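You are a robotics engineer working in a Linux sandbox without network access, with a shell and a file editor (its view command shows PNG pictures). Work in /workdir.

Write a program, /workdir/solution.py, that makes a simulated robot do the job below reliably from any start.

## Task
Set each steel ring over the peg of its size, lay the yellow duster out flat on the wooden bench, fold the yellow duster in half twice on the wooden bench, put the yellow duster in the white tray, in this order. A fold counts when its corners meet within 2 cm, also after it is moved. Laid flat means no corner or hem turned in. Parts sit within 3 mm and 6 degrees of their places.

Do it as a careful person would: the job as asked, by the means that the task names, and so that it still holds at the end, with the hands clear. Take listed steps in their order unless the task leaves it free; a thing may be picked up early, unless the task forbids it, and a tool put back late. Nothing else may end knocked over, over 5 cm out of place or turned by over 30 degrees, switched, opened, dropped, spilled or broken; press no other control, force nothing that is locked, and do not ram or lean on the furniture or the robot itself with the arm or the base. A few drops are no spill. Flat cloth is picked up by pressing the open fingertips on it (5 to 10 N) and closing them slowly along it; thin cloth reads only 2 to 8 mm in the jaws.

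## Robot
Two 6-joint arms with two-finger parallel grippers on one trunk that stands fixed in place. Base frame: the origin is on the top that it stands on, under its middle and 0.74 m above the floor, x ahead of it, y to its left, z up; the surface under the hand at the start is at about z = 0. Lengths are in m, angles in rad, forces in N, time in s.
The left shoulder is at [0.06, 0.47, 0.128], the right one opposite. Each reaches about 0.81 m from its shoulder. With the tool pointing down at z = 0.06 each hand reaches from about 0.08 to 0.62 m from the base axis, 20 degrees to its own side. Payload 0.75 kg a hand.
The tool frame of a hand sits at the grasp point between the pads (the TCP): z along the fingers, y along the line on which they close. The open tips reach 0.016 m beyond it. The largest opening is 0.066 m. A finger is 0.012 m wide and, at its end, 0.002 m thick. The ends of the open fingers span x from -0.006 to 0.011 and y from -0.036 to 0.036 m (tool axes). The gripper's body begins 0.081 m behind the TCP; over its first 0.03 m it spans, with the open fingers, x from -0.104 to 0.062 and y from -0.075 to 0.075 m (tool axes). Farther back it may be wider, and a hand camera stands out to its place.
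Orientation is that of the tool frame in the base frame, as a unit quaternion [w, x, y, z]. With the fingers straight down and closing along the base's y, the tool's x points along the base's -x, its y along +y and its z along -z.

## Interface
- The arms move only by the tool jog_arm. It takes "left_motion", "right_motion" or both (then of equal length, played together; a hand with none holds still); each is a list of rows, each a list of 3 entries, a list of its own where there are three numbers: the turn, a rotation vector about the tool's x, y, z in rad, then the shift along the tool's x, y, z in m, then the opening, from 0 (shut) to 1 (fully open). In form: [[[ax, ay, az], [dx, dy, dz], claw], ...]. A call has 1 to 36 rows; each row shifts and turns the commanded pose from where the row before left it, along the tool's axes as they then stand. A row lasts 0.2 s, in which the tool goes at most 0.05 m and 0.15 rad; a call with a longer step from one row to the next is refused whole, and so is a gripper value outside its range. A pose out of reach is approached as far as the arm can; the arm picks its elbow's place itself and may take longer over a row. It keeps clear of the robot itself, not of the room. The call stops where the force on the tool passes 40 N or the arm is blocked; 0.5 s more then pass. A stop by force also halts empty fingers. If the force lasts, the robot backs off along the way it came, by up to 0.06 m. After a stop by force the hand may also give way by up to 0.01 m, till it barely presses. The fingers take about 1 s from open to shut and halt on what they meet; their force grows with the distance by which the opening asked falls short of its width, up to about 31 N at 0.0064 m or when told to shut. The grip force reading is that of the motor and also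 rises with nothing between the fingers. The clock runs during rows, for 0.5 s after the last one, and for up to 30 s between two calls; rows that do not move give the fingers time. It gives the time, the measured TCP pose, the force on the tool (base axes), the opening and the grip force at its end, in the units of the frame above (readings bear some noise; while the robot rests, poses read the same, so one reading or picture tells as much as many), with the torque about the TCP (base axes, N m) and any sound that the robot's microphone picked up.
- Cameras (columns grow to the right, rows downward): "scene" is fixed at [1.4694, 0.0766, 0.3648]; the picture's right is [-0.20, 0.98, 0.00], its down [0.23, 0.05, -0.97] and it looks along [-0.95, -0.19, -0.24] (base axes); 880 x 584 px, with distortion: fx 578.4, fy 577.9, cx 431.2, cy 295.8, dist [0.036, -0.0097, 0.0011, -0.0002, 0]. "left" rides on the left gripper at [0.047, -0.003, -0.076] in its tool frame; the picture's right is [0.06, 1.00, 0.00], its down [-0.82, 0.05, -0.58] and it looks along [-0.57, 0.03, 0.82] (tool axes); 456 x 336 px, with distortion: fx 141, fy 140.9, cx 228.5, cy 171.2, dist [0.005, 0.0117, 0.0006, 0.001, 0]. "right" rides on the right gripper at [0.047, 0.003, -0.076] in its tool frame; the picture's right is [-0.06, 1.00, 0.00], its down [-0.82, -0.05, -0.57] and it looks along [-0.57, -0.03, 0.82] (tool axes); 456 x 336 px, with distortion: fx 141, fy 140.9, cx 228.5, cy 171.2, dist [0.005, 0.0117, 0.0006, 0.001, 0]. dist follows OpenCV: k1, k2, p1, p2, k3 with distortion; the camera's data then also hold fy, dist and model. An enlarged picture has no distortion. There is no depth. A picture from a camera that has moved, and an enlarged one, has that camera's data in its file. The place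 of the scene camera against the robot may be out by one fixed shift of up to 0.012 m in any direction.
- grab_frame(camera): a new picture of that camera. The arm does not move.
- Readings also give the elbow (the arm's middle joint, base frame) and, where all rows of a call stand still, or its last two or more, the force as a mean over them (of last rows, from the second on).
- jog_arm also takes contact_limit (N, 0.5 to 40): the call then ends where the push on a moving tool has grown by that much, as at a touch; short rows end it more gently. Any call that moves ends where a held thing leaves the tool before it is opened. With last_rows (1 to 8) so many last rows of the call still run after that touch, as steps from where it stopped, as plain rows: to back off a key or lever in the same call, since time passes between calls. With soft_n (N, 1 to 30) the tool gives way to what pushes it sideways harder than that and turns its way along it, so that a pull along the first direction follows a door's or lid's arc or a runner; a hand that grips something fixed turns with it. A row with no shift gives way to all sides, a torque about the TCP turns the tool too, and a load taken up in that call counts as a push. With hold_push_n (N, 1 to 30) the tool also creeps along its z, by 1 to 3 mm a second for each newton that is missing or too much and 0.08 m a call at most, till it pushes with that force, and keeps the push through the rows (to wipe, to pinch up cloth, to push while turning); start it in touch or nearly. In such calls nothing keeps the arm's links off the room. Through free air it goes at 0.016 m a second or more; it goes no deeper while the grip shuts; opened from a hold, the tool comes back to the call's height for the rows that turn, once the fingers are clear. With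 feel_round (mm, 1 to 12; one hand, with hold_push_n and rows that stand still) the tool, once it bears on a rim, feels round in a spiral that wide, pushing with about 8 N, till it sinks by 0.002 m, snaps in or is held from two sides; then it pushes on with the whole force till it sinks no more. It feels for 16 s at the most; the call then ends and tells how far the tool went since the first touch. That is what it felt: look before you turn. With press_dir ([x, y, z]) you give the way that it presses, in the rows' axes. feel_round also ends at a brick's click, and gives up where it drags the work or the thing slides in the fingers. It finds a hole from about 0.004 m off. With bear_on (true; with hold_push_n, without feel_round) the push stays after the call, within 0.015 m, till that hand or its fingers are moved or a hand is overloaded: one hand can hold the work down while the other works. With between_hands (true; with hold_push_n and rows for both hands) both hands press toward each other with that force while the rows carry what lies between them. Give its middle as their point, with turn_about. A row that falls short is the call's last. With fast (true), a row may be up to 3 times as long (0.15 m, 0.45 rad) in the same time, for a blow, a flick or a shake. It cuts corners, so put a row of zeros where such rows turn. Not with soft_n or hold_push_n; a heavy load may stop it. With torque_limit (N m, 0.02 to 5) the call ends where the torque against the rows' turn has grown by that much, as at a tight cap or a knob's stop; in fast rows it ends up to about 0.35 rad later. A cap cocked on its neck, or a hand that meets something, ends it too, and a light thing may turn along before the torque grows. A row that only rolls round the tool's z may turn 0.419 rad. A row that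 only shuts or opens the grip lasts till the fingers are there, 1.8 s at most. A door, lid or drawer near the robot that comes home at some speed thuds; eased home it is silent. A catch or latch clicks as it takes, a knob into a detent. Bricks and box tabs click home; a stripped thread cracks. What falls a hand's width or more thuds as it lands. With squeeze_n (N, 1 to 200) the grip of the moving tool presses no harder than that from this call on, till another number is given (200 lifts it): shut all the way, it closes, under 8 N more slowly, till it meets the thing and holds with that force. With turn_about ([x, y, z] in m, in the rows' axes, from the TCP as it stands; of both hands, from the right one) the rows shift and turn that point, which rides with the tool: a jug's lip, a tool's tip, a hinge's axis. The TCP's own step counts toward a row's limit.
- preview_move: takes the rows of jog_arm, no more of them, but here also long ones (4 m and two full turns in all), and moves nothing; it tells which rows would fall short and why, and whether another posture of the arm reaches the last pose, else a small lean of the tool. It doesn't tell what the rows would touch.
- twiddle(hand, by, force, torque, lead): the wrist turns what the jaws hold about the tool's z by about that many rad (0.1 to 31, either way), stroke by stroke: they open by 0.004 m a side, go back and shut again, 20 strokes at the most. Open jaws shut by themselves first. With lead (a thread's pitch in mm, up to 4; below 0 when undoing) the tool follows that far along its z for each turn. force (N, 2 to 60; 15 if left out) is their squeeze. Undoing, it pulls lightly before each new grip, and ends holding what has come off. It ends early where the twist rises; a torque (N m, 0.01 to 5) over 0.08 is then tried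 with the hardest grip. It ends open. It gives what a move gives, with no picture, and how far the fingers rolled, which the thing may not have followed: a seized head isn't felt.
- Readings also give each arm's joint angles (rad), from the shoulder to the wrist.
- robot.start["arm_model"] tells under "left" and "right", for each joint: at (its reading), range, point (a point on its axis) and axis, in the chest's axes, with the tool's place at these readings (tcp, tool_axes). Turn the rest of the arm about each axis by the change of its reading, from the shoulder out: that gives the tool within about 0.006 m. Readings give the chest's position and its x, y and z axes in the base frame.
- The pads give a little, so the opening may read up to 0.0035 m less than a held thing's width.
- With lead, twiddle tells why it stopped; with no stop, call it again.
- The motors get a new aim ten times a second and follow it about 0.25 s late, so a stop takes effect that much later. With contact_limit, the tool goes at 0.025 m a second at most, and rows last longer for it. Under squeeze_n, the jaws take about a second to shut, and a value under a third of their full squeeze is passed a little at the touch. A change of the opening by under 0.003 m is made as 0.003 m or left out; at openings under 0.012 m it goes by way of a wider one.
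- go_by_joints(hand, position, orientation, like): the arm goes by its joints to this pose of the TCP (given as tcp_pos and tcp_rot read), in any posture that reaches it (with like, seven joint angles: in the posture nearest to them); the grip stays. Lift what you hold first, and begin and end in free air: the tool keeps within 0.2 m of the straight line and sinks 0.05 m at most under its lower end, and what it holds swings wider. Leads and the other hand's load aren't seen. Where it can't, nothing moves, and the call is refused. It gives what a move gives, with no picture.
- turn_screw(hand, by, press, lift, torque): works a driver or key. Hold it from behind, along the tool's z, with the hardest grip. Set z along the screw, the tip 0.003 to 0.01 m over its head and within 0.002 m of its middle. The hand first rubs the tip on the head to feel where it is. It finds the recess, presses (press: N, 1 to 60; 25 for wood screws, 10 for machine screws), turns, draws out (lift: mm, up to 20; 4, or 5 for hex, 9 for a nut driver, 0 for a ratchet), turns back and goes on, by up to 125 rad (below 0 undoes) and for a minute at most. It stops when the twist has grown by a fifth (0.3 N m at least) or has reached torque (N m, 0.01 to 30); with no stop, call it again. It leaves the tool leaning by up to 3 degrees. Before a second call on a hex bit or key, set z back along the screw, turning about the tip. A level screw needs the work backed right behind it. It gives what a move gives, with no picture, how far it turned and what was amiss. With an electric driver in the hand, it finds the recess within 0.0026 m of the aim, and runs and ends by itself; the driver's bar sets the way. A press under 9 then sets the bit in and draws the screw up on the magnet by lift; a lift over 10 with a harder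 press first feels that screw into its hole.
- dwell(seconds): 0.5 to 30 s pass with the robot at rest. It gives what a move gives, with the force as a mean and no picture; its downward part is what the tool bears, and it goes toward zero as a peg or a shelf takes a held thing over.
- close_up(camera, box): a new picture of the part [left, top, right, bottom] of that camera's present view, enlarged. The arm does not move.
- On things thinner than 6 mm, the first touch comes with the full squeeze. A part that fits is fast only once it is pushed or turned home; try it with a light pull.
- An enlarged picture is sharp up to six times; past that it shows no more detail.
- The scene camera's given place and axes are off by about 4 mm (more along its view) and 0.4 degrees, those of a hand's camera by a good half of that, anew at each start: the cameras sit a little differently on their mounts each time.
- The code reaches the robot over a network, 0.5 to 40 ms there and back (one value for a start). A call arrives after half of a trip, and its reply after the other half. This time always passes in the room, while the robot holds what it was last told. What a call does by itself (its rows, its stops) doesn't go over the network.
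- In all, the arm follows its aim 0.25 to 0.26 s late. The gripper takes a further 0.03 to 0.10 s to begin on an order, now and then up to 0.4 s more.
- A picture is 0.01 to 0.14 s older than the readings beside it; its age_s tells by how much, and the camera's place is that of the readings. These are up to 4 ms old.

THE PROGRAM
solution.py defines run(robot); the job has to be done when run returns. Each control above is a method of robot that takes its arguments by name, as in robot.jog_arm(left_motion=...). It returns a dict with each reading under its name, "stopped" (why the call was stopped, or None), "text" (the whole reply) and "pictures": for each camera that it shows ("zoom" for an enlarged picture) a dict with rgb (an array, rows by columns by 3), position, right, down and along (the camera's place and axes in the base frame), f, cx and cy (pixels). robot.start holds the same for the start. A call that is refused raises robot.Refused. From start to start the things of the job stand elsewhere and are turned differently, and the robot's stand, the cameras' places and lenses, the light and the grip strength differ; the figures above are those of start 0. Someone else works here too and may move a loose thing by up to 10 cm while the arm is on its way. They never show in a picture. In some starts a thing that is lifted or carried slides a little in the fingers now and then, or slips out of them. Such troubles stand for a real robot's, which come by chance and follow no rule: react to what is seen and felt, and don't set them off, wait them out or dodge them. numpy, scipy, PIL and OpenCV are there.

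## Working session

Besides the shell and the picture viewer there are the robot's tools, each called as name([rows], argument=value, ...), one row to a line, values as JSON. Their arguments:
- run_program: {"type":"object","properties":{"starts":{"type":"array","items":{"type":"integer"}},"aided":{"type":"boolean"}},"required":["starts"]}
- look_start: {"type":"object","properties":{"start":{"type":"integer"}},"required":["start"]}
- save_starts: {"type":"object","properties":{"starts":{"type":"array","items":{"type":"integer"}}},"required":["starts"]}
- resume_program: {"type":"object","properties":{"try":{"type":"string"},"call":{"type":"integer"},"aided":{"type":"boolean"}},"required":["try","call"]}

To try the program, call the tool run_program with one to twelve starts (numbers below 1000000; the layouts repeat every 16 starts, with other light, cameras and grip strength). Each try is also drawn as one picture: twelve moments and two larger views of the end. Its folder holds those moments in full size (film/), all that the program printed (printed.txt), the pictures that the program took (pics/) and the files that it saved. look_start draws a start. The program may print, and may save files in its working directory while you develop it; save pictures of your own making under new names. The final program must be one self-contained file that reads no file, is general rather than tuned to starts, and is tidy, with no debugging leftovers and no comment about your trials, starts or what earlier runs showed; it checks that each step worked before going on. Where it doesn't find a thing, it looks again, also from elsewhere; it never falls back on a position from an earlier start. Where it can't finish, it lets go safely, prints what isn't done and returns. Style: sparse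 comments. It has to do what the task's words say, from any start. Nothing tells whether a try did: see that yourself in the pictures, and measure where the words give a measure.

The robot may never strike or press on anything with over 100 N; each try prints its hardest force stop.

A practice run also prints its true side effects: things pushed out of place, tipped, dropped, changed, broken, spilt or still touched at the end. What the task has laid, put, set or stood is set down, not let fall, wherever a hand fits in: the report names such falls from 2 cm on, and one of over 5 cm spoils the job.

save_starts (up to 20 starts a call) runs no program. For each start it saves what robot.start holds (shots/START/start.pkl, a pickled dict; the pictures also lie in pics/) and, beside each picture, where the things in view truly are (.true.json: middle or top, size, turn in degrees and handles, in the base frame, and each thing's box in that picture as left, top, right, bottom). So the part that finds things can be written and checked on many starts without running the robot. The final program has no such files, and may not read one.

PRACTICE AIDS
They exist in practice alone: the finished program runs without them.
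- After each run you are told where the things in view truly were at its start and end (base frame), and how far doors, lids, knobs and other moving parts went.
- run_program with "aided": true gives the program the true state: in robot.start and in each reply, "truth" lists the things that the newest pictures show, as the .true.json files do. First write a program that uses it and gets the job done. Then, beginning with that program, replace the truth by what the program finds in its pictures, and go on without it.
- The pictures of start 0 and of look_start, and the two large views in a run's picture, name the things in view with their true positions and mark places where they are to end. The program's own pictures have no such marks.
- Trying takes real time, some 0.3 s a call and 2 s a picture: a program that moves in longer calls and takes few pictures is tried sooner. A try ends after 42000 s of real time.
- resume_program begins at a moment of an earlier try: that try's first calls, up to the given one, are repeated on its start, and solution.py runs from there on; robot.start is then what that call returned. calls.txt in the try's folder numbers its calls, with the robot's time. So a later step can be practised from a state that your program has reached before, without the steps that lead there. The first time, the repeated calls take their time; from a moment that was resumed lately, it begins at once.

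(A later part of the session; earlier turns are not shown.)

```bash
cd /workdir; for s in runs/028_start*; do echo "== $s"; grep -a "^V \|TROUBLE\|Traceback\|DONE\|PINCH fold\|PINCH stow\|TARGET\|PACKET\|SEATED\|MEASURE 1" $s/log.txt | sed 's/own //; s/array//g' | cut -c1-210; done | head -150
```

```text
== runs/028_start128
SEATED {8, 12, 16, 20, 24, 30} 214.1 OFF [ 0.003  0.    -0.   ]
V {'blunt': 7.5, 'lays': 2, 'skim': 0.035, 'tamp': 0.06, 'down0': 'topple', 'tamps': (0.058, 0.063), 'dwell': 3, 'down1': 'long', 'aside': 0.06, 'open2': 0.042, 'step2': 0.0018, 'down2': 'wipe', 'arc': ((0.8, 0
PINCH fold1 left 45 off [2.1 1.4 2. ] roll 7/-6 tilt 0.00 F 8.0 w 1.7 OK
PINCH fold1 right 45 off [-0.3  0.2  0.7] roll -1/4 tilt 0.00 F 8.5 w 2.0 OK
MEASURE 1 blunt [0, 1, 2, 1] sides [147, 296, 145, 296] dents [1, 0, 0, 2] moved [[0, 0], [1, -2], [1, 0], [0, 0]]
PINCH fold2 left 42 step 1.8 off [ 0.5 -0.8  1.5] roll -2/-43 tilt 0.00 F 11.6 w 3.1 OK
PACKET fold2 mid [[276, -43, 5], [287, 90, 125], [295, 96, 107], [292, -24, 1]] spread 179 open 0.26 top 0.129
TARGET (([-0. ,  6.1,  0. ]), 0) place [60.  -0.5  0. ] tips [ 0.2763 -0.047   0.    ] [0.28   0.2496 0.    ]
PACKET tidy laid [[276, -43, 4], [274, -40, 4], [275, -37, 21], [292, -24, 1]] spread 29 open 0.25 top 0.021 tip [273.0, -43.0] flaw 4
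PACKET iron ironed [[276, -44, 2], [273, -42, 1], [272, -44, 9], [291, -25, 1]] spread 28 open 0.25 top 0.017 tip [273.0, -44.0] flaw 1
PACKET beak shut [[281, -33, 1], [280, -33, 24], [279, -31, 31], [298, -17, 1]] spread 38 open 0.22 top 0.038 0 off [0.2 0.8 1.8] roll 2/0 tilt 0.00 F 7.2 w 2.0
PACKET beak beaked [[276, -41, 2], [276, -39, 6], [273, -38, 16], [289, -22, 1]] spread 27 open 0.24 top 0.025 tip [275.0, -40.0] flaw -1
PACKET iron ironed2 [[275, -43, 1], [273, -40, 1], [271, -41, 9], [289, -22, 1]] spread 27 open 0.25 top 0.017 tip [274.0, -43.0] flaw 0
PACKET stow shut [[285, -38, 1], [284, -35, 1], [284, -35, 10], [299, -17, 1]] spread 25 open 0.2 top 0.03 0 off [0.4 2.6 2.5] roll 5/0 tilt 0.00 F 5.1 w 2.7
PINCH stow left 66 off [0.4 2.6 2.5] roll 5/0 tilt 0.00 F 5.1 w 2.4 OK
PACKET stow up [[288, -39, 1], [287, -36, 1], [287, -37, 10], [300, -18, 1]] spread 25 open 0.21 top 0.031
== runs/028_start129
SEATED {8, 12, 16, 20, 24, 30} 236.6 OFF [-0.0015  0.001  -0.0001]
V {'blunt': 7.5, 'lays': 2, 'skim': 0.035, 'tamp': 0.06, 'down0': 'topple', 'tamps': (0.058, 0.063), 'dwell': 3, 'down1': 'long', 'aside': 0.075, 'open2': 0.042, 'step2': 0.0018, 'down2': 'topple', 'arc': ((0.8
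PINCH fold1 left 45 off [ 1.1 -0.4  0.8] roll 8/-6 tilt 0.00 F 11.5 w 2.3 OK
PINCH fold1 right 45 off [-1.5  0.3  2.1] roll -1/4 tilt 0.00 F 10.4 w 2.1 OK
MEASURE 1 blunt [5, 3, 1, 3] sides [147, 297, 146, 300] dents [1, 1, 1, 1] moved [[0, -1], [-2, -1], [-1, -1], [0, 0]]
PINCH fold2 left 42 step 1.8 off [ 1.4  1.1 -0.1] roll 10/-43 tilt 0.00 F 12.1 w 2.1 OK
PACKET fold2 mid [[280, -40, 2], [278, -29, 12], [287, 86, 138], [320, 94, 113]] spread 186 open 0.27 top 0.151
TARGET (([-0.2, 13. ,  0. ]), 4) place [75.  -1.9  0. ] tips [ 0.271  -0.0483  0.    ] [0.2769 0.2532 0.    ]
PACKET tidy laid [[280, -40, 1], [278, -29, 11], [294, -66, 1], [295, -37, 4]] spread 42 open 0.27 top 0.037 tip [271.0, -60.0] flaw 13
PACKET iron ironed [[282, -41, 1], [280, -31, 10], [296, -67, 1], [293, -43, 3]] spread 40 open 0.28 top 0.036 tip [273.0, -60.0] flaw 12
PACKET beak shut [[294, -52, 0], [289, -45, 1], [283, -50, 1], [304, -36, 6]] spread 26 open 0.25 top 0.022 12 off [0.7 1.6 1.6] roll 1/0 tilt 0.00 F 1.9 w 2.1
PACKET beak beaked [[290, -47, 2], [287, -37, 11], [291, -61, 1], [294, -41, 10]] spread 26 open 0.26 top 0.02 tip [279.0, -58.0] flaw 10
PACKET iron ironed2 [[291, -47, 1], [288, -38, 9], [294, -66, 1], [291, -51, 4]] spread 30 open 0.27 top 0.021 tip [280.0, -59.0] flaw 6
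PACKET stow shut [[297, -42, 1], [298, -33, 9], [315, -67, 1], [314, -34, 4]] spread 39 open 0.22 top 0.036 2 off [1.7 1.  1.2] roll 3/0 tilt 0.00 F 5.6 w 3.4
PINCH stow left 66 off [1.7 1.  1.2] roll 3/0 tilt 0.00 F 5.6 w 3.4 OK
PACKET stow up [[298, -43, 1], [299, -33, 9], [317, -66, 1], [315, -33, 5]] spread 38 open 0.21 top 0.043
PACKET stow tow [[435, 173, 1], [432, 180, 8], [465, 159, 1], [454, 188, 9]] spread 40 open 0.18 top 0.086
PACKET tray stowed [[536, 303, 7], [538, 313, 15], [564, 282, 5], [557, 312, 10]] spread 42 open 0.25 top 0.042 tip [532.0, 290.0] flaw 12
PACKET beak shut [[542, 301, 10], [544, 316, 17], [551, 302, 10], [562, 320, 29]] spread 33 open 0.2 top 0.043 13 off [0.4 2.1 2.5] roll -4/0 tilt 0.00 F 6.3 w 3.1
PACKET beak beaked [[546, 299, 5], [543, 311, 20], [554, 295, 14], [555, 314, 29]] spread 30 open 0.23 top 0.035 tip [539.0, 307.0] flaw 2
PACKET iron ironed2 [[533, 294, 5], [531, 305, 19], [554, 275, 5], [547, 308, 9]] spread 40 open 0.26 top 0.033 tip [525.0, 282.0] flaw 15
DONE True 649.7
== runs/028_start130
SEATED {8, 12, 16, 20, 24, 30} 203.6 OFF [-0.0028  0.003   0.    ]
V {'blunt': 7.5, 'lays': 2, 'skim': 0.035, 'tamp': 0.06, 'down0': 'topple', 'tamps': (0.058, 0.063), 'dwell': 3, 'down1': 'long', 'aside': 0.06, 'open2': 0.042, 'step2': 0.0018, 'down2': 'wipe', 'arc': ((0.82, 
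== runs/028_start131
SEATED {8, 12, 16, 20, 24, 30} 180.0 OFF [ 0.0028  0.0025 -0.    ]
V {'blunt': 7.5, 'lays': 2, 'skim': 0.035, 'tamp': 0.06, 'down0': 'topple', 'tamps': (0.058, 0.063), 'dwell': 3, 'down1': 'topple', 'aside': 0.075, 'open2': 0.042, 'step2': 0.0018, 'down2': 'wipe', 'arc': ((0.8
PINCH fold1 left 45 off [-0.8 -0.1  1. ] roll 4/-5 tilt 0.00 F 9.7 w 2.3 OK
PINCH fold1 right 45 off [0.5 1.6 1.4] roll -2/5 tilt 0.00 F 10.1 w 1.9 OK
MEASURE 1 blunt [0, 2, 3, 4] sides [146, 297, 146, 297] dents [1, 1, 1, 1] moved [[1, 0], [-1, 0], [0, 0], [0, 0]]
PINCH fold2 left 42 step 1.8 off [ 0.7 -1.1  0.7] roll -5/-43 tilt 0.00 F 8.5 w 3.0 OK
PACKET fold2 mid [[296, 92, 105], [290, 88, 115], [281, -53, 3], [287, -48, 1]] spread 180 open 0.26 top 0.131
TARGET (([-0.8,  4.9,  0. ]), 0) place [74.9  4.5  0. ] tips [ 0.282  -0.0551  0.    ] [0.2711 0.2406 0.    ]
PACKET tidy laid [[285, -66, 12], [283, -68, 6], [281, -56, 2], [287, -50, 1]] spread 20 open 0.27 top 0.016 tip [282.0, -69.0] flaw 4
PACKET iron ironed [[286, -72, 6], [286, -69, 5], [284, -58, 2], [290, -52, 1]] spread 21 open 0.27 top 0.016 tip [284.0, -69.0] flaw 2
PACKET beak shut [[295, -64, 11], [308, -75, 4], [294, -63, 0], [298, -56, 1]] spread 22 open 0.23 top 0.031 1 off [0.2 0.1 2.4] roll 3/0 tilt 0.00 F 5.8 w 3.4
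PACKET beak beaked [[296, -67, 13], [297, -74, 12], [293, -61, 5], [294, -52, 1]] spread 25 open 0.26 top 0.025 tip [294.0, -71.0] flaw 2
PACKET iron ironed2 [[296, -77, 7], [295, -76, 7], [293, -61, 3], [297, -55, 1]] spread 23 open 0.27 top 0.015 tip [293.0, -70.0] flaw -2
PACKET stow shut [[312, -71, 6], [310, -70, 6], [303, -54, 1], [305, -48, 1]] spread 25 open 0.21 top 0.033 1 off [-0.5  1.2  1.8] roll -2/0 tilt 0.00 F 3.7 w 2.7
PINCH stow left 66 off [-0.5  1.2  1.8] roll -2/0 tilt 0.00 F 3.7 w 2.7 OK
PACKET stow up [[315, -70, 5], [313, -70, 5], [305, -54, 1], [306, -48, 1]] spread 24 open 0.21 top 0.036
PACKET stow tow [[443, 125, 5], [441, 126, 5], [431, 142, 1], [432, 148, 1]] spread 26 open 0.2 top 0.074
PACKET tray stowed [[559, 255, 13], [558, 256, 13], [548, 270, 8], [547, 273, 5]] spread 23 open 0.25 top 0.03 tip [538.0, 267.0] flaw 8
PACKET beak shut [[550, 272, 17], [551, 276, 20], [548, 278, 11], [548, 275, 4]] spread 16 open 0.22 top 0.035 7 off [-0.5  1.5  2.4] roll -4/0 tilt 0.00 F 6.0 w 3.4
PACKET beak beaked [[548, 268, 17], [548, 270, 17], [544, 278, 14], [545, 276, 5]] spread 15 open 0.24 top 0.031 tip [537.0, 280.0] flaw 5
PACKET iron ironed2 [[551, 260, 11], [551, 258, 10], [543, 276, 11], [541, 278, 5]] spread 23 open 0.26 top 0.024 tip [536.0, 273.0] flaw 2
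DONE True 610.5
== runs/028_start132
SEATED {8, 12, 16, 20, 24, 30} 191.7 OFF [-0.0025 -0.0046 -0.    ]
V {'blunt': 7.5, 'lays': 2, 'skim': 0.035, 'tamp': 0.06, 'down0': 'topple', 'tamps': (0.058, 0.063), 'dwell': 3, 'down1': 'topple', 'aside': 0.06, 'open2': 0.042, 'step2': 0.0018, 'down2': 'topple', 'arc': ((0.
PINCH fold1 left 45 off [ 0.3 -1.   2.4] roll 1/-5 tilt 0.00 F 11.1 w 2.0 OK
PINCH fold1 right 45 off [-1.1 -0.1  2.2] roll -1/5 tilt 0.00 F 10.0 w 2.0 OK
MEASURE 1 blunt [4, 4, 0, 5] sides [147, 297, 144, 296] dents [1, 1, 0, 0] moved [[1, -2], [-1, -2], [-1, 0], [-1, -1]]
PINCH fold2 left 42 step 1.8 off [ 0.6 -0.2  1.6] roll 1/-43 tilt 0.00 F 10.4 w 2.3 OK
PACKET fold2 mid [[289, -40, 8], [312, 81, 120], [286, 67, 136], [287, -37, 6]] spread 167 open 0.26 top 0.139
TARGET (([-2. ,  8.9,  0. ]), 3) place [60.   0.5  0. ] tips [ 0.2778 -0.0479  0.    ] [0.2749 0.2488 0.    ]
PACKET tidy laid [[289, -41, 6], [301, -21, 6], [287, -48, 11], [286, -39, 5]] spread 31 open 0.27 top 0.021 tip [278.0, -54.0] flaw 5
PACKET iron ironed [[291, -42, 3], [300, -24, 6], [287, -51, 4], [288, -40, 3]] spread 30 open 0.27 top 0.02 tip [280.0, -54.0] flaw 4
PACKET beak shut [[297, -40, 17], [309, -2, 36], [292, -50, 31], [300, -36, 14]] spread 51 open 0.22 top 0.042 4 off [-0.1  2.3  1.3] roll 0/0 tilt 0.00 F 2.5 w 2.7
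PACKET beak beaked [[292, -36, 12], [288, -15, 23], [284, -49, 21], [296, -32, 11]] spread 34 open 0.25 top 0.037 tip [282.0, -41.0] flaw -11
PACKET iron ironed2 [[297, -43, 2], [289, -25, 5], [285, -53, 5], [293, -39, 3]] spread 28 open 0.27 top 0.019 tip [278.0, -48.0] flaw -2
PACKET stow shut [[310, -47, 2], [307, -27, 4], [301, -56, 2], [307, -44, 2]] spread 30 open 0.22 top 0.029 3 off [-0.1  0.8  1.7] roll -0/0 tilt 0.00 F 5.6 w 3.5
PINCH stow left 66 off [-0.1  0.8  1.7] roll -0/0 tilt 0.00 F 5.6 w 3.5 OK
PACKET stow up [[313, -47, 2], [309, -28, 4], [306, -58, 1], [310, -45, 2]] spread 30 open 0.23 top 0.031
PACKET stow tow [[425, 143, 1], [426, 163, 5], [419, 134, 1], [423, 146, 1]] spread 30 open 0.2 top 0.068
PACKET tray stowed [[552, 273, 8], [556, 293, 10], [550, 264, 12], [552, 275, 9]] spread 30 open 0.25 top 0.031 tip [534.0, 269.0] flaw 3
== runs/028_start133
SEATED {8, 12, 16, 20, 24, 30} 246.2 OFF [0.0034 0.0044 0.    ]
V {'blunt': 7.5, 'lays': 2, 'skim': 0.035, 'tamp': 0.06, 'down0': 'topple', 'tamps': (0.058, 0.063), 'dwell': 3, 'down1': 'topple', 'aside': 0.075, 'open2': 0.042, 'step2': 0.0018, 'down2': 'wipe', 'arc': ((0.8
PINCH fold1 left 45 off [ 0.8 -0.2  1.4] roll 1/-6 tilt 0.00 F 12.1 w 2.1 OK
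PINCH fold1 right 45 off [0.1 0.9 0.8] roll -2/4 tilt 0.00 F 8.4 w 2.2 OK
MEASURE 1 blunt [4, 1, 1, 3] sides [147, 295, 147, 294] dents [1, 1, 1, 1] moved [[0, 0], [-1, -1], [-1, 0], [0, 0]]
PINCH fold2 left 42 step 1.8 off [ 1.2 -0.2  0.7] roll -7/-43 tilt 0.00 F 10.9 w 2.9 OK
PACKET fold2 mid [[300, 14, 122], [304, 36, 137], [278, -36, 1], [274, -33, 9]] spread 156 open 0.24 top 0.153
TARGET (([ 3., 11.,  0.]), 1) place [75.  -0.3  0. ] tips [ 0.2709 -0.0456  0.    ] [0.2736 0.2469 0.    ]
PACKET tidy laid [[310, -73, 1], [299, -53, 2], [278, -37, 1], [274, -34, 9]] spread 54 open 0.26 top 0.028 tip [272.0, -58.0] flaw 21
PACKET iron ironed [[299, -75, 1], [292, -57, 1], [281, -37, 1], [276, -35, 6]] spread 46 open 0.27 top 0.019 tip [275.0, -64.0] flaw 15
PACKET beak shut [[291, -66, 1], [300, -45, 17], [298, -52, 0], [290, -52, 1]] spread 28 open 0.25 top 0.029 15 off [1.2 0.  3.2] roll 1/0 tilt 0.00 F 5.2 w 1.9
PACKET beak beaked [[299, -73, 1], [302, -55, 2], [291, -46, 1], [287, -43, 9]] spread 33 open 0.27 top 0.021 tip [285.0, -64.0] flaw 10
PACKET iron ironed2 [[298, -79, 1], [294, -67, 1], [292, -45, 1], [287, -44, 6]] spread 37 open 0.28 top 0.018 tip [286.0, -68.0] flaw 6
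PACKET stow shut [[302, -79, 1], [301, -65, 2], [292, -40, 1], [289, -38, 9]] spread 44 open 0.25 top 0.024 3 off [ 1.3 -0.   3.7] roll -1/0 tilt 0.00 F 5.1 w 1.9
PINCH stow left 66 off [ 1.3 -0.   3.7] roll -1/0 tilt 0.00 F 5.1 w 1.8 OK
PACKET stow up [[308, -80, 1], [306, -66, 2], [295, -42, 1], [292, -39, 9]] spread 45 open 0.25 top 0.025
PACKET stow tow [[448, 136, 1], [444, 150, 2], [431, 172, 1], [428, 174, 9]] spread 44 open 0.25 top 0.061
PACKET tray stowed [[543, 258, 5], [541, 275, 6], [533, 295, 5], [533, 296, 13]] spread 40 open 0.27 top 0.02 tip [533.0, 268.0] flaw 5
PACKET beak shut [[547, 264, 5], [553, 279, 16], [551, 279, 4], [549, 278, 4]] spread 20 open 0.23 top 0.037 5 off [0.6 0.5 1.1] roll -2/0 tilt 0.00 F 5.8 w 3.4
PACKET beak beaked [[542, 260, 5], [548, 272, 10], [544, 283, 5], [541, 289, 17]] spread 31 open 0.26 top 0.026 tip [537.0, 276.0] flaw -3
PACKET iron ironed2 [[534, 255, 5], [534, 267, 10], [535, 283, 5], [531, 284, 11]] spread 30 open 0.27 top 0.019 tip [530.0, 267.0] flaw -1
DONE True 584.0
== runs/028_start134
SEATED {8, 12, 16, 20, 24, 30} 204.3 OFF [ 0.0015 -0.0006 -0.0001]
V {'blunt': 7.5, 'lays': 2, 'skim': 0.035, 'tamp': 0.06, 'down0': 'topple', 'tamps': (0.058, 0.063), 'dwell': 3, 'down1': 'long', 'aside': 0.06, 'open2': 0.048, 'step2': 0.0018, 'down2': 'wipe', 'arc': ((0.82, 
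TROUBLE no second corner shows
PINCH fold1 left 45 off [ 0.7 -1.   0.6] roll 4/-6 tilt 0.00 F 11.2 w 1.9 OK
PINCH fold1 right 45 off [-0.2 -0.8  1.1] roll -1/4 tilt 0.00 F 9.1 w 2.2 OK
MEASURE 1 blunt [1, 1, 3, 5] sides [145, 296, 146, 298] dents [1, 1, 1, 0] moved [[0, 1], [-1, -1], [0, 0], [0, 1]]
PINCH fold2 left 48 step 1.8 off [0.6 0.8 0.8] roll 1/-38 tilt 0.00 F 9.5 w 2.4 OK
PACKET fold2 mid [[289, 95, 116], [275, 70, 147], [278, -42, 1], [296, -19, 1]] spread 184 open 0.26 top 0.149
TARGET (([0.3, 7.8, 0. ]), 2) place [60. -0.  0.] tips [ 0.275  -0.0464  0.    ] [0.2759 0.2526 0.    ]
PACKET tidy laid [[282, -2, 5], [282, -66, 1], [279, -43, 1], [296, -20, 1]] spread 64 open 0.26 top 0.04 tip [275.0, -65.0] flaw 4
PACKET iron ironed [[283, 8, 6], [285, -65, 1], [285, -39, 1], [302, -17, 1]] spread 73 open 0.27 top 0.039 tip [282.0, -63.0] flaw 0
PACKET stow shut [[292, 20, 5], [293, -57, 7], [288, -33, 1], [307, -12, 0]] spread 77 open 0.22 top 0.045 3 off [ 0.8 -0.1  1.4] roll -2/0 tilt 0.00 F 7.3 w 7.3
PINCH stow left 66 off [ 0.8 -0.1  1.4] roll -2/0 tilt 0.00 F 7.3 w 7.0 OK
PACKET stow up [[292, 18, 5], [298, -60, 6], [291, -36, 1], [308, -13, 1]] spread 78 open 0.22 top 0.045
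PACKET stow tow [[415, 162, 11], [424, 149, 2], [416, 174, 1], [432, 196, 1]] spread 48 open 0.21 top 0.075
PACKET tray stowed [[532, 283, 14], [536, 272, 6], [530, 298, 5], [530, 306, 5]] spread 35 open 0.26 top 0.032 tip [527.0, 277.0] flaw 4
PACKET beak shut [[536, 279, 24], [537, 283, 12], [542, 289, 13], [547, 294, 4]] spread 27 open 0.22 top 0.035 4 off [-0.4  1.3  1.7] roll -3/0 tilt 0.00 F 6.3 w 2.7
PACKET beak beaked [[528, 280, 28], [530, 280, 12], [534, 291, 14], [541, 294, 5]] spread 30 open 0.26 top 0.029 tip [528.0, 282.0] flaw -2
PACKET iron ironed2 [[522, 275, 14], [528, 270, 10], [532, 288, 5], [535, 294, 5]] spread 25 open 0.28 top 0.02 tip [521.0, 276.0] flaw -2
DONE True 591.5
== runs/028_start135
SEATED {8, 12, 16, 20, 24, 30} 161.7 OFF [-0.006   0.0039  0.    ]
V {'blunt': 7.5, 'lays': 2, 'skim': 0.035, 'tamp': 0.06, 'down0': 'topple', 'tamps': (0.058, 0.063), 'dwell': 3, 'down1': 'long', 'aside': 0.075, 'open2': 0.048, 'step2': 0.0018, 'down2': 'topple', 'arc': ((0.8
PINCH fold1 left 45 off [1.2 0.7 1.3] roll 2/-6 tilt 0.00 F 9.2 w 1.7 OK
PINCH fold1 right 45 off [-0.9  1.7  2.8] roll 1/5 tilt 0.00 F 8.3 w 1.7 OK
MEASURE 1 blunt [2, 3, 2, 0] sides [146, 295, 146, 294] dents [0, 0, 0, 1] moved [[1, 1], [-1, 0], [1, 0], [1, 0]]
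PINCH fold2 left 48 step 1.8 off [1.4 1.3 1.1] roll 3/-38 tilt 0.00 F 8.1 w 2.9 OK
PACKET fold2 mid [[293, 90, 130], [287, -37, 9], [288, -43, 1], [301, 93, 119]] spread 185 open 0.27 top 0.134
TARGET (([-4.3,  5. ,  0. ]), 3) place [75.  -0.3  0. ] tips [ 0.2787 -0.0473  0.    ] [0.276  0.2451 0.    ]
PACKET tidy laid [[289, 9, 11], [288, -38, 10], [288, -43, 1], [292, 18, 8]] spread 62 open 0.24 top 0.022 tip [278.0, -40.0] flaw 4
PACKET iron ironed [[268, -22, 9], [275, -45, 6], [277, -48, 1], [285, 15, 6]] spread 64 open 0.24 top 0.02 tip [269.0, -48.0] flaw 1
PACKET stow shut [[283, -14, 7], [286, -39, 5], [286, -43, 1], [305, 26, 6]] spread 72 open 0.18 top 0.033 1 off [1.  1.3 2.3] roll 2/0 tilt 0.00 F 6.0 w 2.9
PINCH stow left 66 off [1.  1.3 2.3] roll 2/0 tilt 0.00 F 6.0 w 2.9 OK
PACKET stow up [[283, -17, 7], [287, -41, 5], [288, -45, 1], [302, 25, 6]] spread 72 open 0.19 top 0.035
PACKET stow tow [[430, 199, 22], [430, 176, 8], [429, 172, 1], [443, 240, 13]] spread 70 open 0.17 top 0.074
PACKET tray stowed [[563, 256, 6], [551, 283, 8], [550, 279, 5], [558, 270, 9]] spread 30 open 0.25 top 0.037 tip [533.0, 266.0] flaw 8
PACKET beak shut [[562, 260, 8], [561, 273, 5], [561, 270, 4], [566, 285, 25]] spread 30 open 0.24 top 0.029 7 off [0.8 1.1 4. ] roll -5/0 tilt 0.00 F 5.9 w 3.5
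PACKET beak beaked [[560, 257, 7], [558, 275, 10], [556, 273, 5], [560, 279, 24]] spread 28 open 0.26 top 0.027 tip [539.0, 267.0] flaw 2
PACKET iron ironed2 [[544, 259, 6], [549, 275, 7], [548, 274, 5], [542, 263, 15]] spread 17 open 0.27 top 0.02 tip [531.0, 268.0] flaw -2
DONE True 478.4
== runs/028_start137
```

```bash
cd /workdir; for s in runs/028_start13[78] runs/028_start14?; do echo "== $s"; grep -a "TROUBLE\|Traceback\|DONE\|PINCH fold\|PINCH stow\|TARGET\|PACKET\|SEATED\|MEASURE 1" $s/log.txt | sed 's/own //; s/array//g' | cut -c1-210; done | head -150; for s in runs/028_start*; do echo $s $(grep -a "^V " $s/log.txt | head -1| sed "s/.*'down1'/down1/") $(grep -a "^  \[" $s/log.txt | tail -1 | cut -c1-30); done
```

```text
== runs/028_start137
TROUBLE the 12 mm ring slipped out
TROUBLE the 12 mm ring is not where it was
TROUBLE the 12 mm ring is not where it was
TROUBLE the 12 mm ring is not where it was
TROUBLE the 12 mm ring is not where it was
TROUBLE the 12 mm ring is not where it was
TROUBLE the 12 mm ring is not where it was
SEATED {8, 16, 20, 24, 30} 429.7 OFF [ 0.002  -0.0006  0.0005]
TROUBLE no second corner shows
PINCH fold1 left 45 off [0.9 0.9 1.7] roll 8/-7 tilt 0.00 F 14.0 w 1.9 OK
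PINCH fold1 right 45 off [ 0.6  0.6 -2.6] roll -12/4 tilt 0.00 F 9.7 w 1.9 OK
MEASURE 1 blunt [0, 3, 3, 3] sides [146, 296, 146, 296] dents [2, 0, 1, 1] moved [[1, 1], [0, 0], [0, 1], [0, 1]]
PINCH fold2 left 48 step 1.8 off [0.5 1.5 1.6] roll 4/-38 tilt 0.00 F 8.5 w 3.1 OK
== runs/028_start138
SEATED {8, 12, 16, 20, 24, 30} 198.4 OFF [ 0.0004 -0.0002 -0.0001]
PINCH fold1 left 45 off [-0.  -0.   2.9] roll -3/-6 tilt 0.00 F 10.9 w 1.8 OK
PINCH fold1 right 45 off [-1.   0.   2.6] roll 1/4 tilt 0.00 F 8.3 w 1.8 OK
MEASURE 1 blunt [3, 2, 4, 4] sides [146, 297, 147, 298] dents [1, 0, 1, 1] moved [[0, 0], [-1, -1], [-1, 0], [-1, 0]]
PINCH fold2 left 48 step 1.8 off [0.5 0.3 2.2] roll -6/-38 tilt 0.00 F 10.2 w 2.8 OK
PACKET fold2 mid [[282, -44, 15], [286, -40, 11], [301, 96, 114], [290, 88, 129]] spread 175 open 0.26 top 0.139
TARGET (([-0.2,  6.7,  0. ]), -2) place [75.  -0.6  0. ] tips [ 0.2763 -0.0492  0.    ] [0.2778 0.2486 0.    ]
PACKET tidy laid [[281, -46, 7], [283, -42, 5], [288, -49, 16], [281, -51, 7]] spread 14 open 0.26 top 0.019 tip [277.0, -49.0] flaw 2
PACKET iron ironed [[279, -50, 5], [280, -45, 3], [283, -55, 9], [277, -55, 5]] spread 12 open 0.26 top 0.019 tip [275.0, -53.0] flaw 1
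PACKET stow shut [[286, -45, 6], [287, -41, 4], [289, -42, 10], [288, -48, 6]] spread 7 open 0.21 top 0.03 1 off [1.4 1.  4.5] roll -4/0 tilt 0.00 F 6.5 w 4.2
PINCH stow left 66 off [1.4 1.  4.5] roll -4/0 tilt 0.00 F 6.5 w 3.8 OK
PACKET stow up [[287, -46, 6], [289, -42, 4], [290, -43, 11], [289, -49, 6]] spread 8 open 0.21 top 0.033
PACKET stow tow [[439, 196, 4], [439, 199, 3], [443, 199, 8], [441, 194, 5]] spread 6 open 0.18 top 0.074
PACKET tray stowed [[551, 314, 12], [550, 316, 11], [553, 319, 15], [554, 314, 12]] spread 6 open 0.24 top 0.025 tip [536.0, 324.0] flaw 4
DONE True 631.9
== runs/028_start140
SEATED {8, 12, 16, 20, 24, 30} 257.1 OFF [ 0.0051  0.0033 -0.0001]
PINCH fold1 left 45 off [ 1.1  0.1 -2. ] roll 5/-6 tilt 0.00 F 11.4 w 2.0 OK
PINCH fold1 right 45 off [-0.4 -0.9  0.7] roll -9/5 tilt 0.00 F 9.5 w 2.0 OK
MEASURE 1 blunt [1, 3, 3, 4] sides [147, 295, 147, 294] dents [0, 1, 1, 1] moved [[0, 1], [0, 0], [2, 0], [0, 1]]
PINCH fold2 left 48 step 1.8 off [ 0.7 -0.2 -1.2] roll -6/-38 tilt 0.00 F 13.8 w 2.4 OK
PACKET fold2 mid [[281, -42, 3], [309, 104, 120], [283, 61, 150], [275, -41, 3]] spread 189 open 0.25 top 0.15
TARGET (([-0.5,  8.8,  0. ]), 1) place [60.   2.8  0. ] tips [ 0.2792 -0.0489  0.    ] [0.2749 0.2443 0.    ]
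PACKET tidy laid [[281, -42, 1], [292, -53, 10], [293, -75, 1], [275, -41, 1]] spread 38 open 0.25 top 0.024 tip [279.0, -68.0] flaw 9
PACKET iron ironed [[285, -40, 1], [291, -58, 2], [295, -74, 1], [279, -39, 1]] spread 38 open 0.27 top 0.03 tip [283.0, -66.0] flaw 8
PACKET beak shut [[298, -51, 0], [305, -44, 28], [293, -62, 15], [294, -50, 1]] spread 30 open 0.23 top 0.033 8 off [ 1.8  0.5 -2. ] roll 3/0 tilt 0.00 F 8.6 w 2.4
PACKET beak beaked [[294, -46, 2], [305, -53, 29], [300, -74, 12], [286, -42, 2]] spread 36 open 0.25 top 0.032 tip [290.0, -71.0] flaw 10
PACKET iron ironed2 [[301, -47, 1], [314, -65, 10], [308, -79, 4], [294, -43, 1]] spread 39 open 0.26 top 0.026 tip [296.0, -70.0] flaw 7
PACKET stow shut [[303, -40, 1], [325, -55, 8], [319, -74, 2], [298, -36, 1]] spread 43 open 0.23 top 0.034 4 off [0.1 1.7 0. ] roll -4/0 tilt 0.00 F 6.6 w 2.4
PINCH stow left 66 off [0.1 1.7 0. ] roll -4/0 tilt 0.00 F 6.6 w 2.4 OK
PACKET stow up [[305, -39, 1], [328, -54, 7], [323, -73, 2], [301, -36, 1]] spread 43 open 0.22 top 0.034
PACKET stow tow [[428, 161, 1], [451, 147, 7], [448, 128, 3], [423, 165, 1]] spread 45 open 0.21 top 0.063
PACKET tray stowed [[548, 286, 5], [571, 270, 10], [565, 252, 7], [546, 290, 6]] spread 42 open 0.25 top 0.032 tip [547.0, 262.0] flaw 12
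PACKET beak shut [[569, 282, 19], [575, 285, 38], [552, 269, 6], [565, 280, 17]] spread 43 open 0.22 top 0.038 11 off [ 0.2 -0.5  0.3] roll 3/0 tilt 0.00 F 5.1 w 2.7
PACKET beak beaked [[557, 283, 15], [572, 273, 31], [559, 256, 6], [554, 284, 15]] spread 33 open 0.25 top 0.033 tip [553.0, 267.0] flaw 4
PACKET iron ironed2 [[549, 280, 8], [565, 269, 14], [558, 253, 5], [547, 283, 8]] spread 32 open 0.26 top 0.027 tip [548.0, 266.0] flaw 4
DONE True 629.1
== runs/028_start141
TROUBLE the 8 mm ring slipped out
SEATED {8, 12, 16, 20, 24, 30} 270.9 OFF [ 0.0018 -0.0038  0.    ]
PINCH fold1 left 45 off [0.8 0.3 2.1] roll 11/-6 tilt 0.00 F 11.3 w 2.1 OK
PINCH fold1 right 45 off [-1.3  1.5 -0.7] roll -2/3 tilt 0.00 F 9.9 w 2.1 OK
MEASURE 1 blunt [1, 2, 2, 2] sides [145, 295, 145, 296] dents [0, 1, 0, 1] moved [[0, -1], [-1, -1], [1, 1], [-1, 0]]
PINCH fold2 left 48 step 1.8 off [1.8 1.  1.8] roll 5/-38 tilt 0.00 F 10.0 w 4.6 OK
PACKET fold2 mid [[274, -37, 1], [280, -35, 1], [287, 96, 116], [283, 78, 130]] spread 176 open 0.26 top 0.135
TARGET (([-0.1,  8.3,  0. ]), 2) place [75.  -0.9  0. ] tips [ 0.2762 -0.0474  0.    ] [0.2808 0.2503 0.    ]
PACKET tidy laid [[274, -38, 1], [280, -35, 1], [280, 10, 8], [282, -45, 1]] spread 55 open 0.25 top 0.026 tip [277.0, -52.0] flaw 9
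PACKET iron ironed [[275, -43, 2], [281, -39, 1], [280, 8, 7], [280, -49, 1]] spread 57 open 0.25 top 0.032 tip [276.0, -55.0] flaw 8
PACKET beak shut [[292, -59, 1], [295, -53, 1], [305, -18, 2], [283, -50, 10]] spread 43 open 0.24 top 0.025 8 off [ 1.1 -0.3  4.8] roll 2/0 tilt 0.00 F 5.9 w 1.8
PACKET beak beaked [[286, -54, 2], [289, -48, 1], [287, -4, 8], [279, -55, 1]] spread 52 open 0.26 top 0.023 tip [283.0, -62.0] flaw 4
PACKET iron ironed2 [[286, -57, 1], [288, -51, 1], [280, -59, 4], [272, -60, 1]] spread 18 open 0.27 top 0.016 tip [279.0, -66.0] flaw 1
PACKET stow shut [[294, -51, 1], [295, -44, 1], [284, -51, 3], [278, -53, 1]] spread 19 open 0.22 top 0.032 1 off [0.7 0.7 2.2] roll -5/0 tilt 0.00 F 5.7 w 3.5
PINCH stow left 66 off [0.7 0.7 2.2] roll -5/0 tilt 0.00 F 5.7 w 3.5 OK
PACKET stow up [[295, -53, 1], [296, -45, 1], [286, -53, 3], [279, -54, 1]] spread 19 open 0.22 top 0.035
PACKET stow tow [[450, 175, 1], [449, 183, 1], [440, 173, 2], [434, 171, 1]] spread 19 open 0.2 top 0.081
PACKET tray stowed [[564, 309, 5], [562, 314, 5], [552, 307, 8], [549, 302, 5]] spread 18 open 0.26 top 0.031 tip [548.0, 303.0] flaw 1
PACKET beak shut [[561, 322, 15], [557, 324, 5], [557, 316, 41], [554, 315, 22]] spread 37 open 0.22 top 0.041 3 off [-0.2  1.   4.1] roll -3/0 tilt 0.00 F 5.2 w 3.8
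PACKET beak beaked [[559, 320, 14], [557, 323, 6], [547, 314, 34], [550, 309, 17]] spread 31 open 0.25 top 0.034 tip [550.0, 313.0] flaw -2
PACKET iron ironed2 [[558, 317, 5], [556, 323, 5], [540, 309, 9], [539, 304, 5]] spread 25 open 0.28 top 0.02 tip [542.0, 306.0] flaw -1
DONE True 602.5
runs/028_start128 down1: 'long', 'aside': 0.06, 'open2': 0.042, 'step2': 0.0018, 'down2': 'wipe', 'arc': ((0.8, 0.078), (0.91, 0.052)), 'nip': 0.025, 'beak': 0.02} [4905s t=770.2 #629] L [0.40
runs/028_start129 down1: 'long', 'aside': 0.075, 'open2': 0.042, 'step2': 0.0018, 'down2': 'topple', 'arc': ((0.8, 0.078), (0.91, 0.052)), 'nip': 0.035, 'beak': 0.026} [4076s t=649.7 #561] L [0.56
runs/028_start130 down1: 'long', 'aside': 0.06, 'open2': 0.042, 'step2': 0.0018, 'down2': 'wipe', 'arc': ((0.82, 0.09), (0.97, 0.055)), 'nip': 0.035, 'beak': 0.02} [4919s t=843.7 #680] L [0.17
runs/028_start131 down1: 'topple', 'aside': 0.075, 'open2': 0.042, 'step2': 0.0018, 'down2': 'wipe', 'arc': ((0.82, 0.09), (0.97, 0.055)), 'nip': 0.025, 'beak': 0.026} [4119s t=610.5 #511] L [0.47
runs/028_start132 down1: 'topple', 'aside': 0.06, 'open2': 0.042, 'step2': 0.0018, 'down2': 'topple', 'arc': ((0.8, 0.078), (0.91, 0.052)), 'nip': 0.025, 'beak': 0.02} [4916s t=774.6 #662] L [0.55
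runs/028_start133 down1: 'topple', 'aside': 0.075, 'open2': 0.042, 'step2': 0.0018, 'down2': 'wipe', 'arc': ((0.8, 0.078), (0.91, 0.052)), 'nip': 0.035, 'beak': 0.026} [3640s t=584.0 #492] L [0.56
runs/028_start134 down1: 'long', 'aside': 0.06, 'open2': 0.048, 'step2': 0.0018, 'down2': 'wipe', 'arc': ((0.82, 0.09), (0.97, 0.055)), 'nip': 0.035, 'beak': 0.02} [3806s t=591.5 #495] L [0.56
runs/028_start135 down1: 'long', 'aside': 0.075, 'open2': 0.048, 'step2': 0.0018, 'down2': 'topple', 'arc': ((0.82, 0.09), (0.97, 0.055)), 'nip': 0.025, 'beak': 0.026} [3441s t=478.4 #398] L [0.47
runs/028_start137 down1: 'long', 'aside': 0.06, 'open2': 0.048, 'step2': 0.0018, 'down2': 'wipe', 'arc': ((0.8, 0.078), (0.91, 0.052)), 'nip': 0.025, 'beak': 0.02} [4903s t=910.8 #818] L [0.33
runs/028_start138 down1: 'topple', 'aside': 0.075, 'open2': 0.048, 'step2': 0.0018, 'down2': 'wipe', 'arc': ((0.8, 0.078), (0.91, 0.052)), 'nip': 0.035, 'beak': 0.026} [3772s t=631.9 #518] L [0.56
runs/028_start140 down1: 'topple', 'aside': 0.06, 'open2': 0.048, 'step2': 0.0018, 'down2': 'topple', 'arc': ((0.82, 0.09), (0.97, 0.055)), 'nip': 0.035, 'beak': 0.02} [4087s t=629.1 #533] L [0.56
runs/028_start141 down1: 'topple', 'aside': 0.075, 'open2': 0.048, 'step2': 0.0018, 'down2': 'wipe', 'arc': ((0.82, 0.09), (0.97, 0.055)), 'nip': 0.025, 'beak': 0.026} [3682s t=602.5 #503] L [0.57
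```

```bash
cd /workdir; python3 exp/util.py 6 300 'mid (back|fold2)|up fold2' runs/028_start12[89] runs/028_start13[12345] runs/028_start138 runs/028_start14[01]; cp /tmp/a.png /tmp/b.png; python3 exp/util.py 5 360 'packet mid|down fold2|zoom laid|packet laid|state2#' runs/028_start12[89] runs/028_start13[12345] runs/028_start138 runs/028_start14[01]; cat exp/util.py
```

```text
import pickle, cv2, numpy as np, sys, glob, os
from PIL import Image, ImageDraw
def load(run):
    if not run.startswith('/'): run='/workdir/runs/'+run
    L=[]
    with open(run+'/log.pkl','rb') as f:
        while True:
            try: e=pickle.load(f)
            except Exception: break
            L.append(e)
    return L
def pic(e):
    return dict(e['pic'],rgb=cv2.imdecode(np.frombuffer(e['png'],np.uint8),1))
def grid(items,out='/tmp/a.png',cols=6,w=300,aspect=0.7):
    if os.path.exists(out): os.remove(out)
    h=int(w*aspect); m=Image.new('RGB',(w*cols,h*((len(items)+cols-1)//cols)))
    for k,it in enumerate(items):
        if it is None: continue
        rgb,t=it; i=Image.fromarray(rgb); s=min(w/i.width,h/i.height); i=i.resize((int(i.width*s),int(i.height*s)),Image.LANCZOS); ImageDraw.Draw(i).text((3,3),t,fill=(0,255,0)); m.paste(i,(k%cols*w,k//cols*h))
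    m.save(out)
if __name__=='__main__':
    # util.py cols w tagregex runs...
    import re
    cols,w,rx=int(sys.argv[1]),int(sys.argv[2]),sys.argv[3]; items=[]
    for r in sys.argv[4:]:
        r=os.path.basename(r.rstrip('/'))
        row=[(pic(e)['rgb'],f"{r.split('start')[-1]}:{e['n']} {e['tag']}") for e in load(r) if re.search(rx,e['tag']+'#'+str(e['n'])+'#'+e['cam'])]
        items+=row+([None]*(-len(row)%cols) if len(row)>cols//2 else [])
    grid(items,cols=cols,w=w)
```

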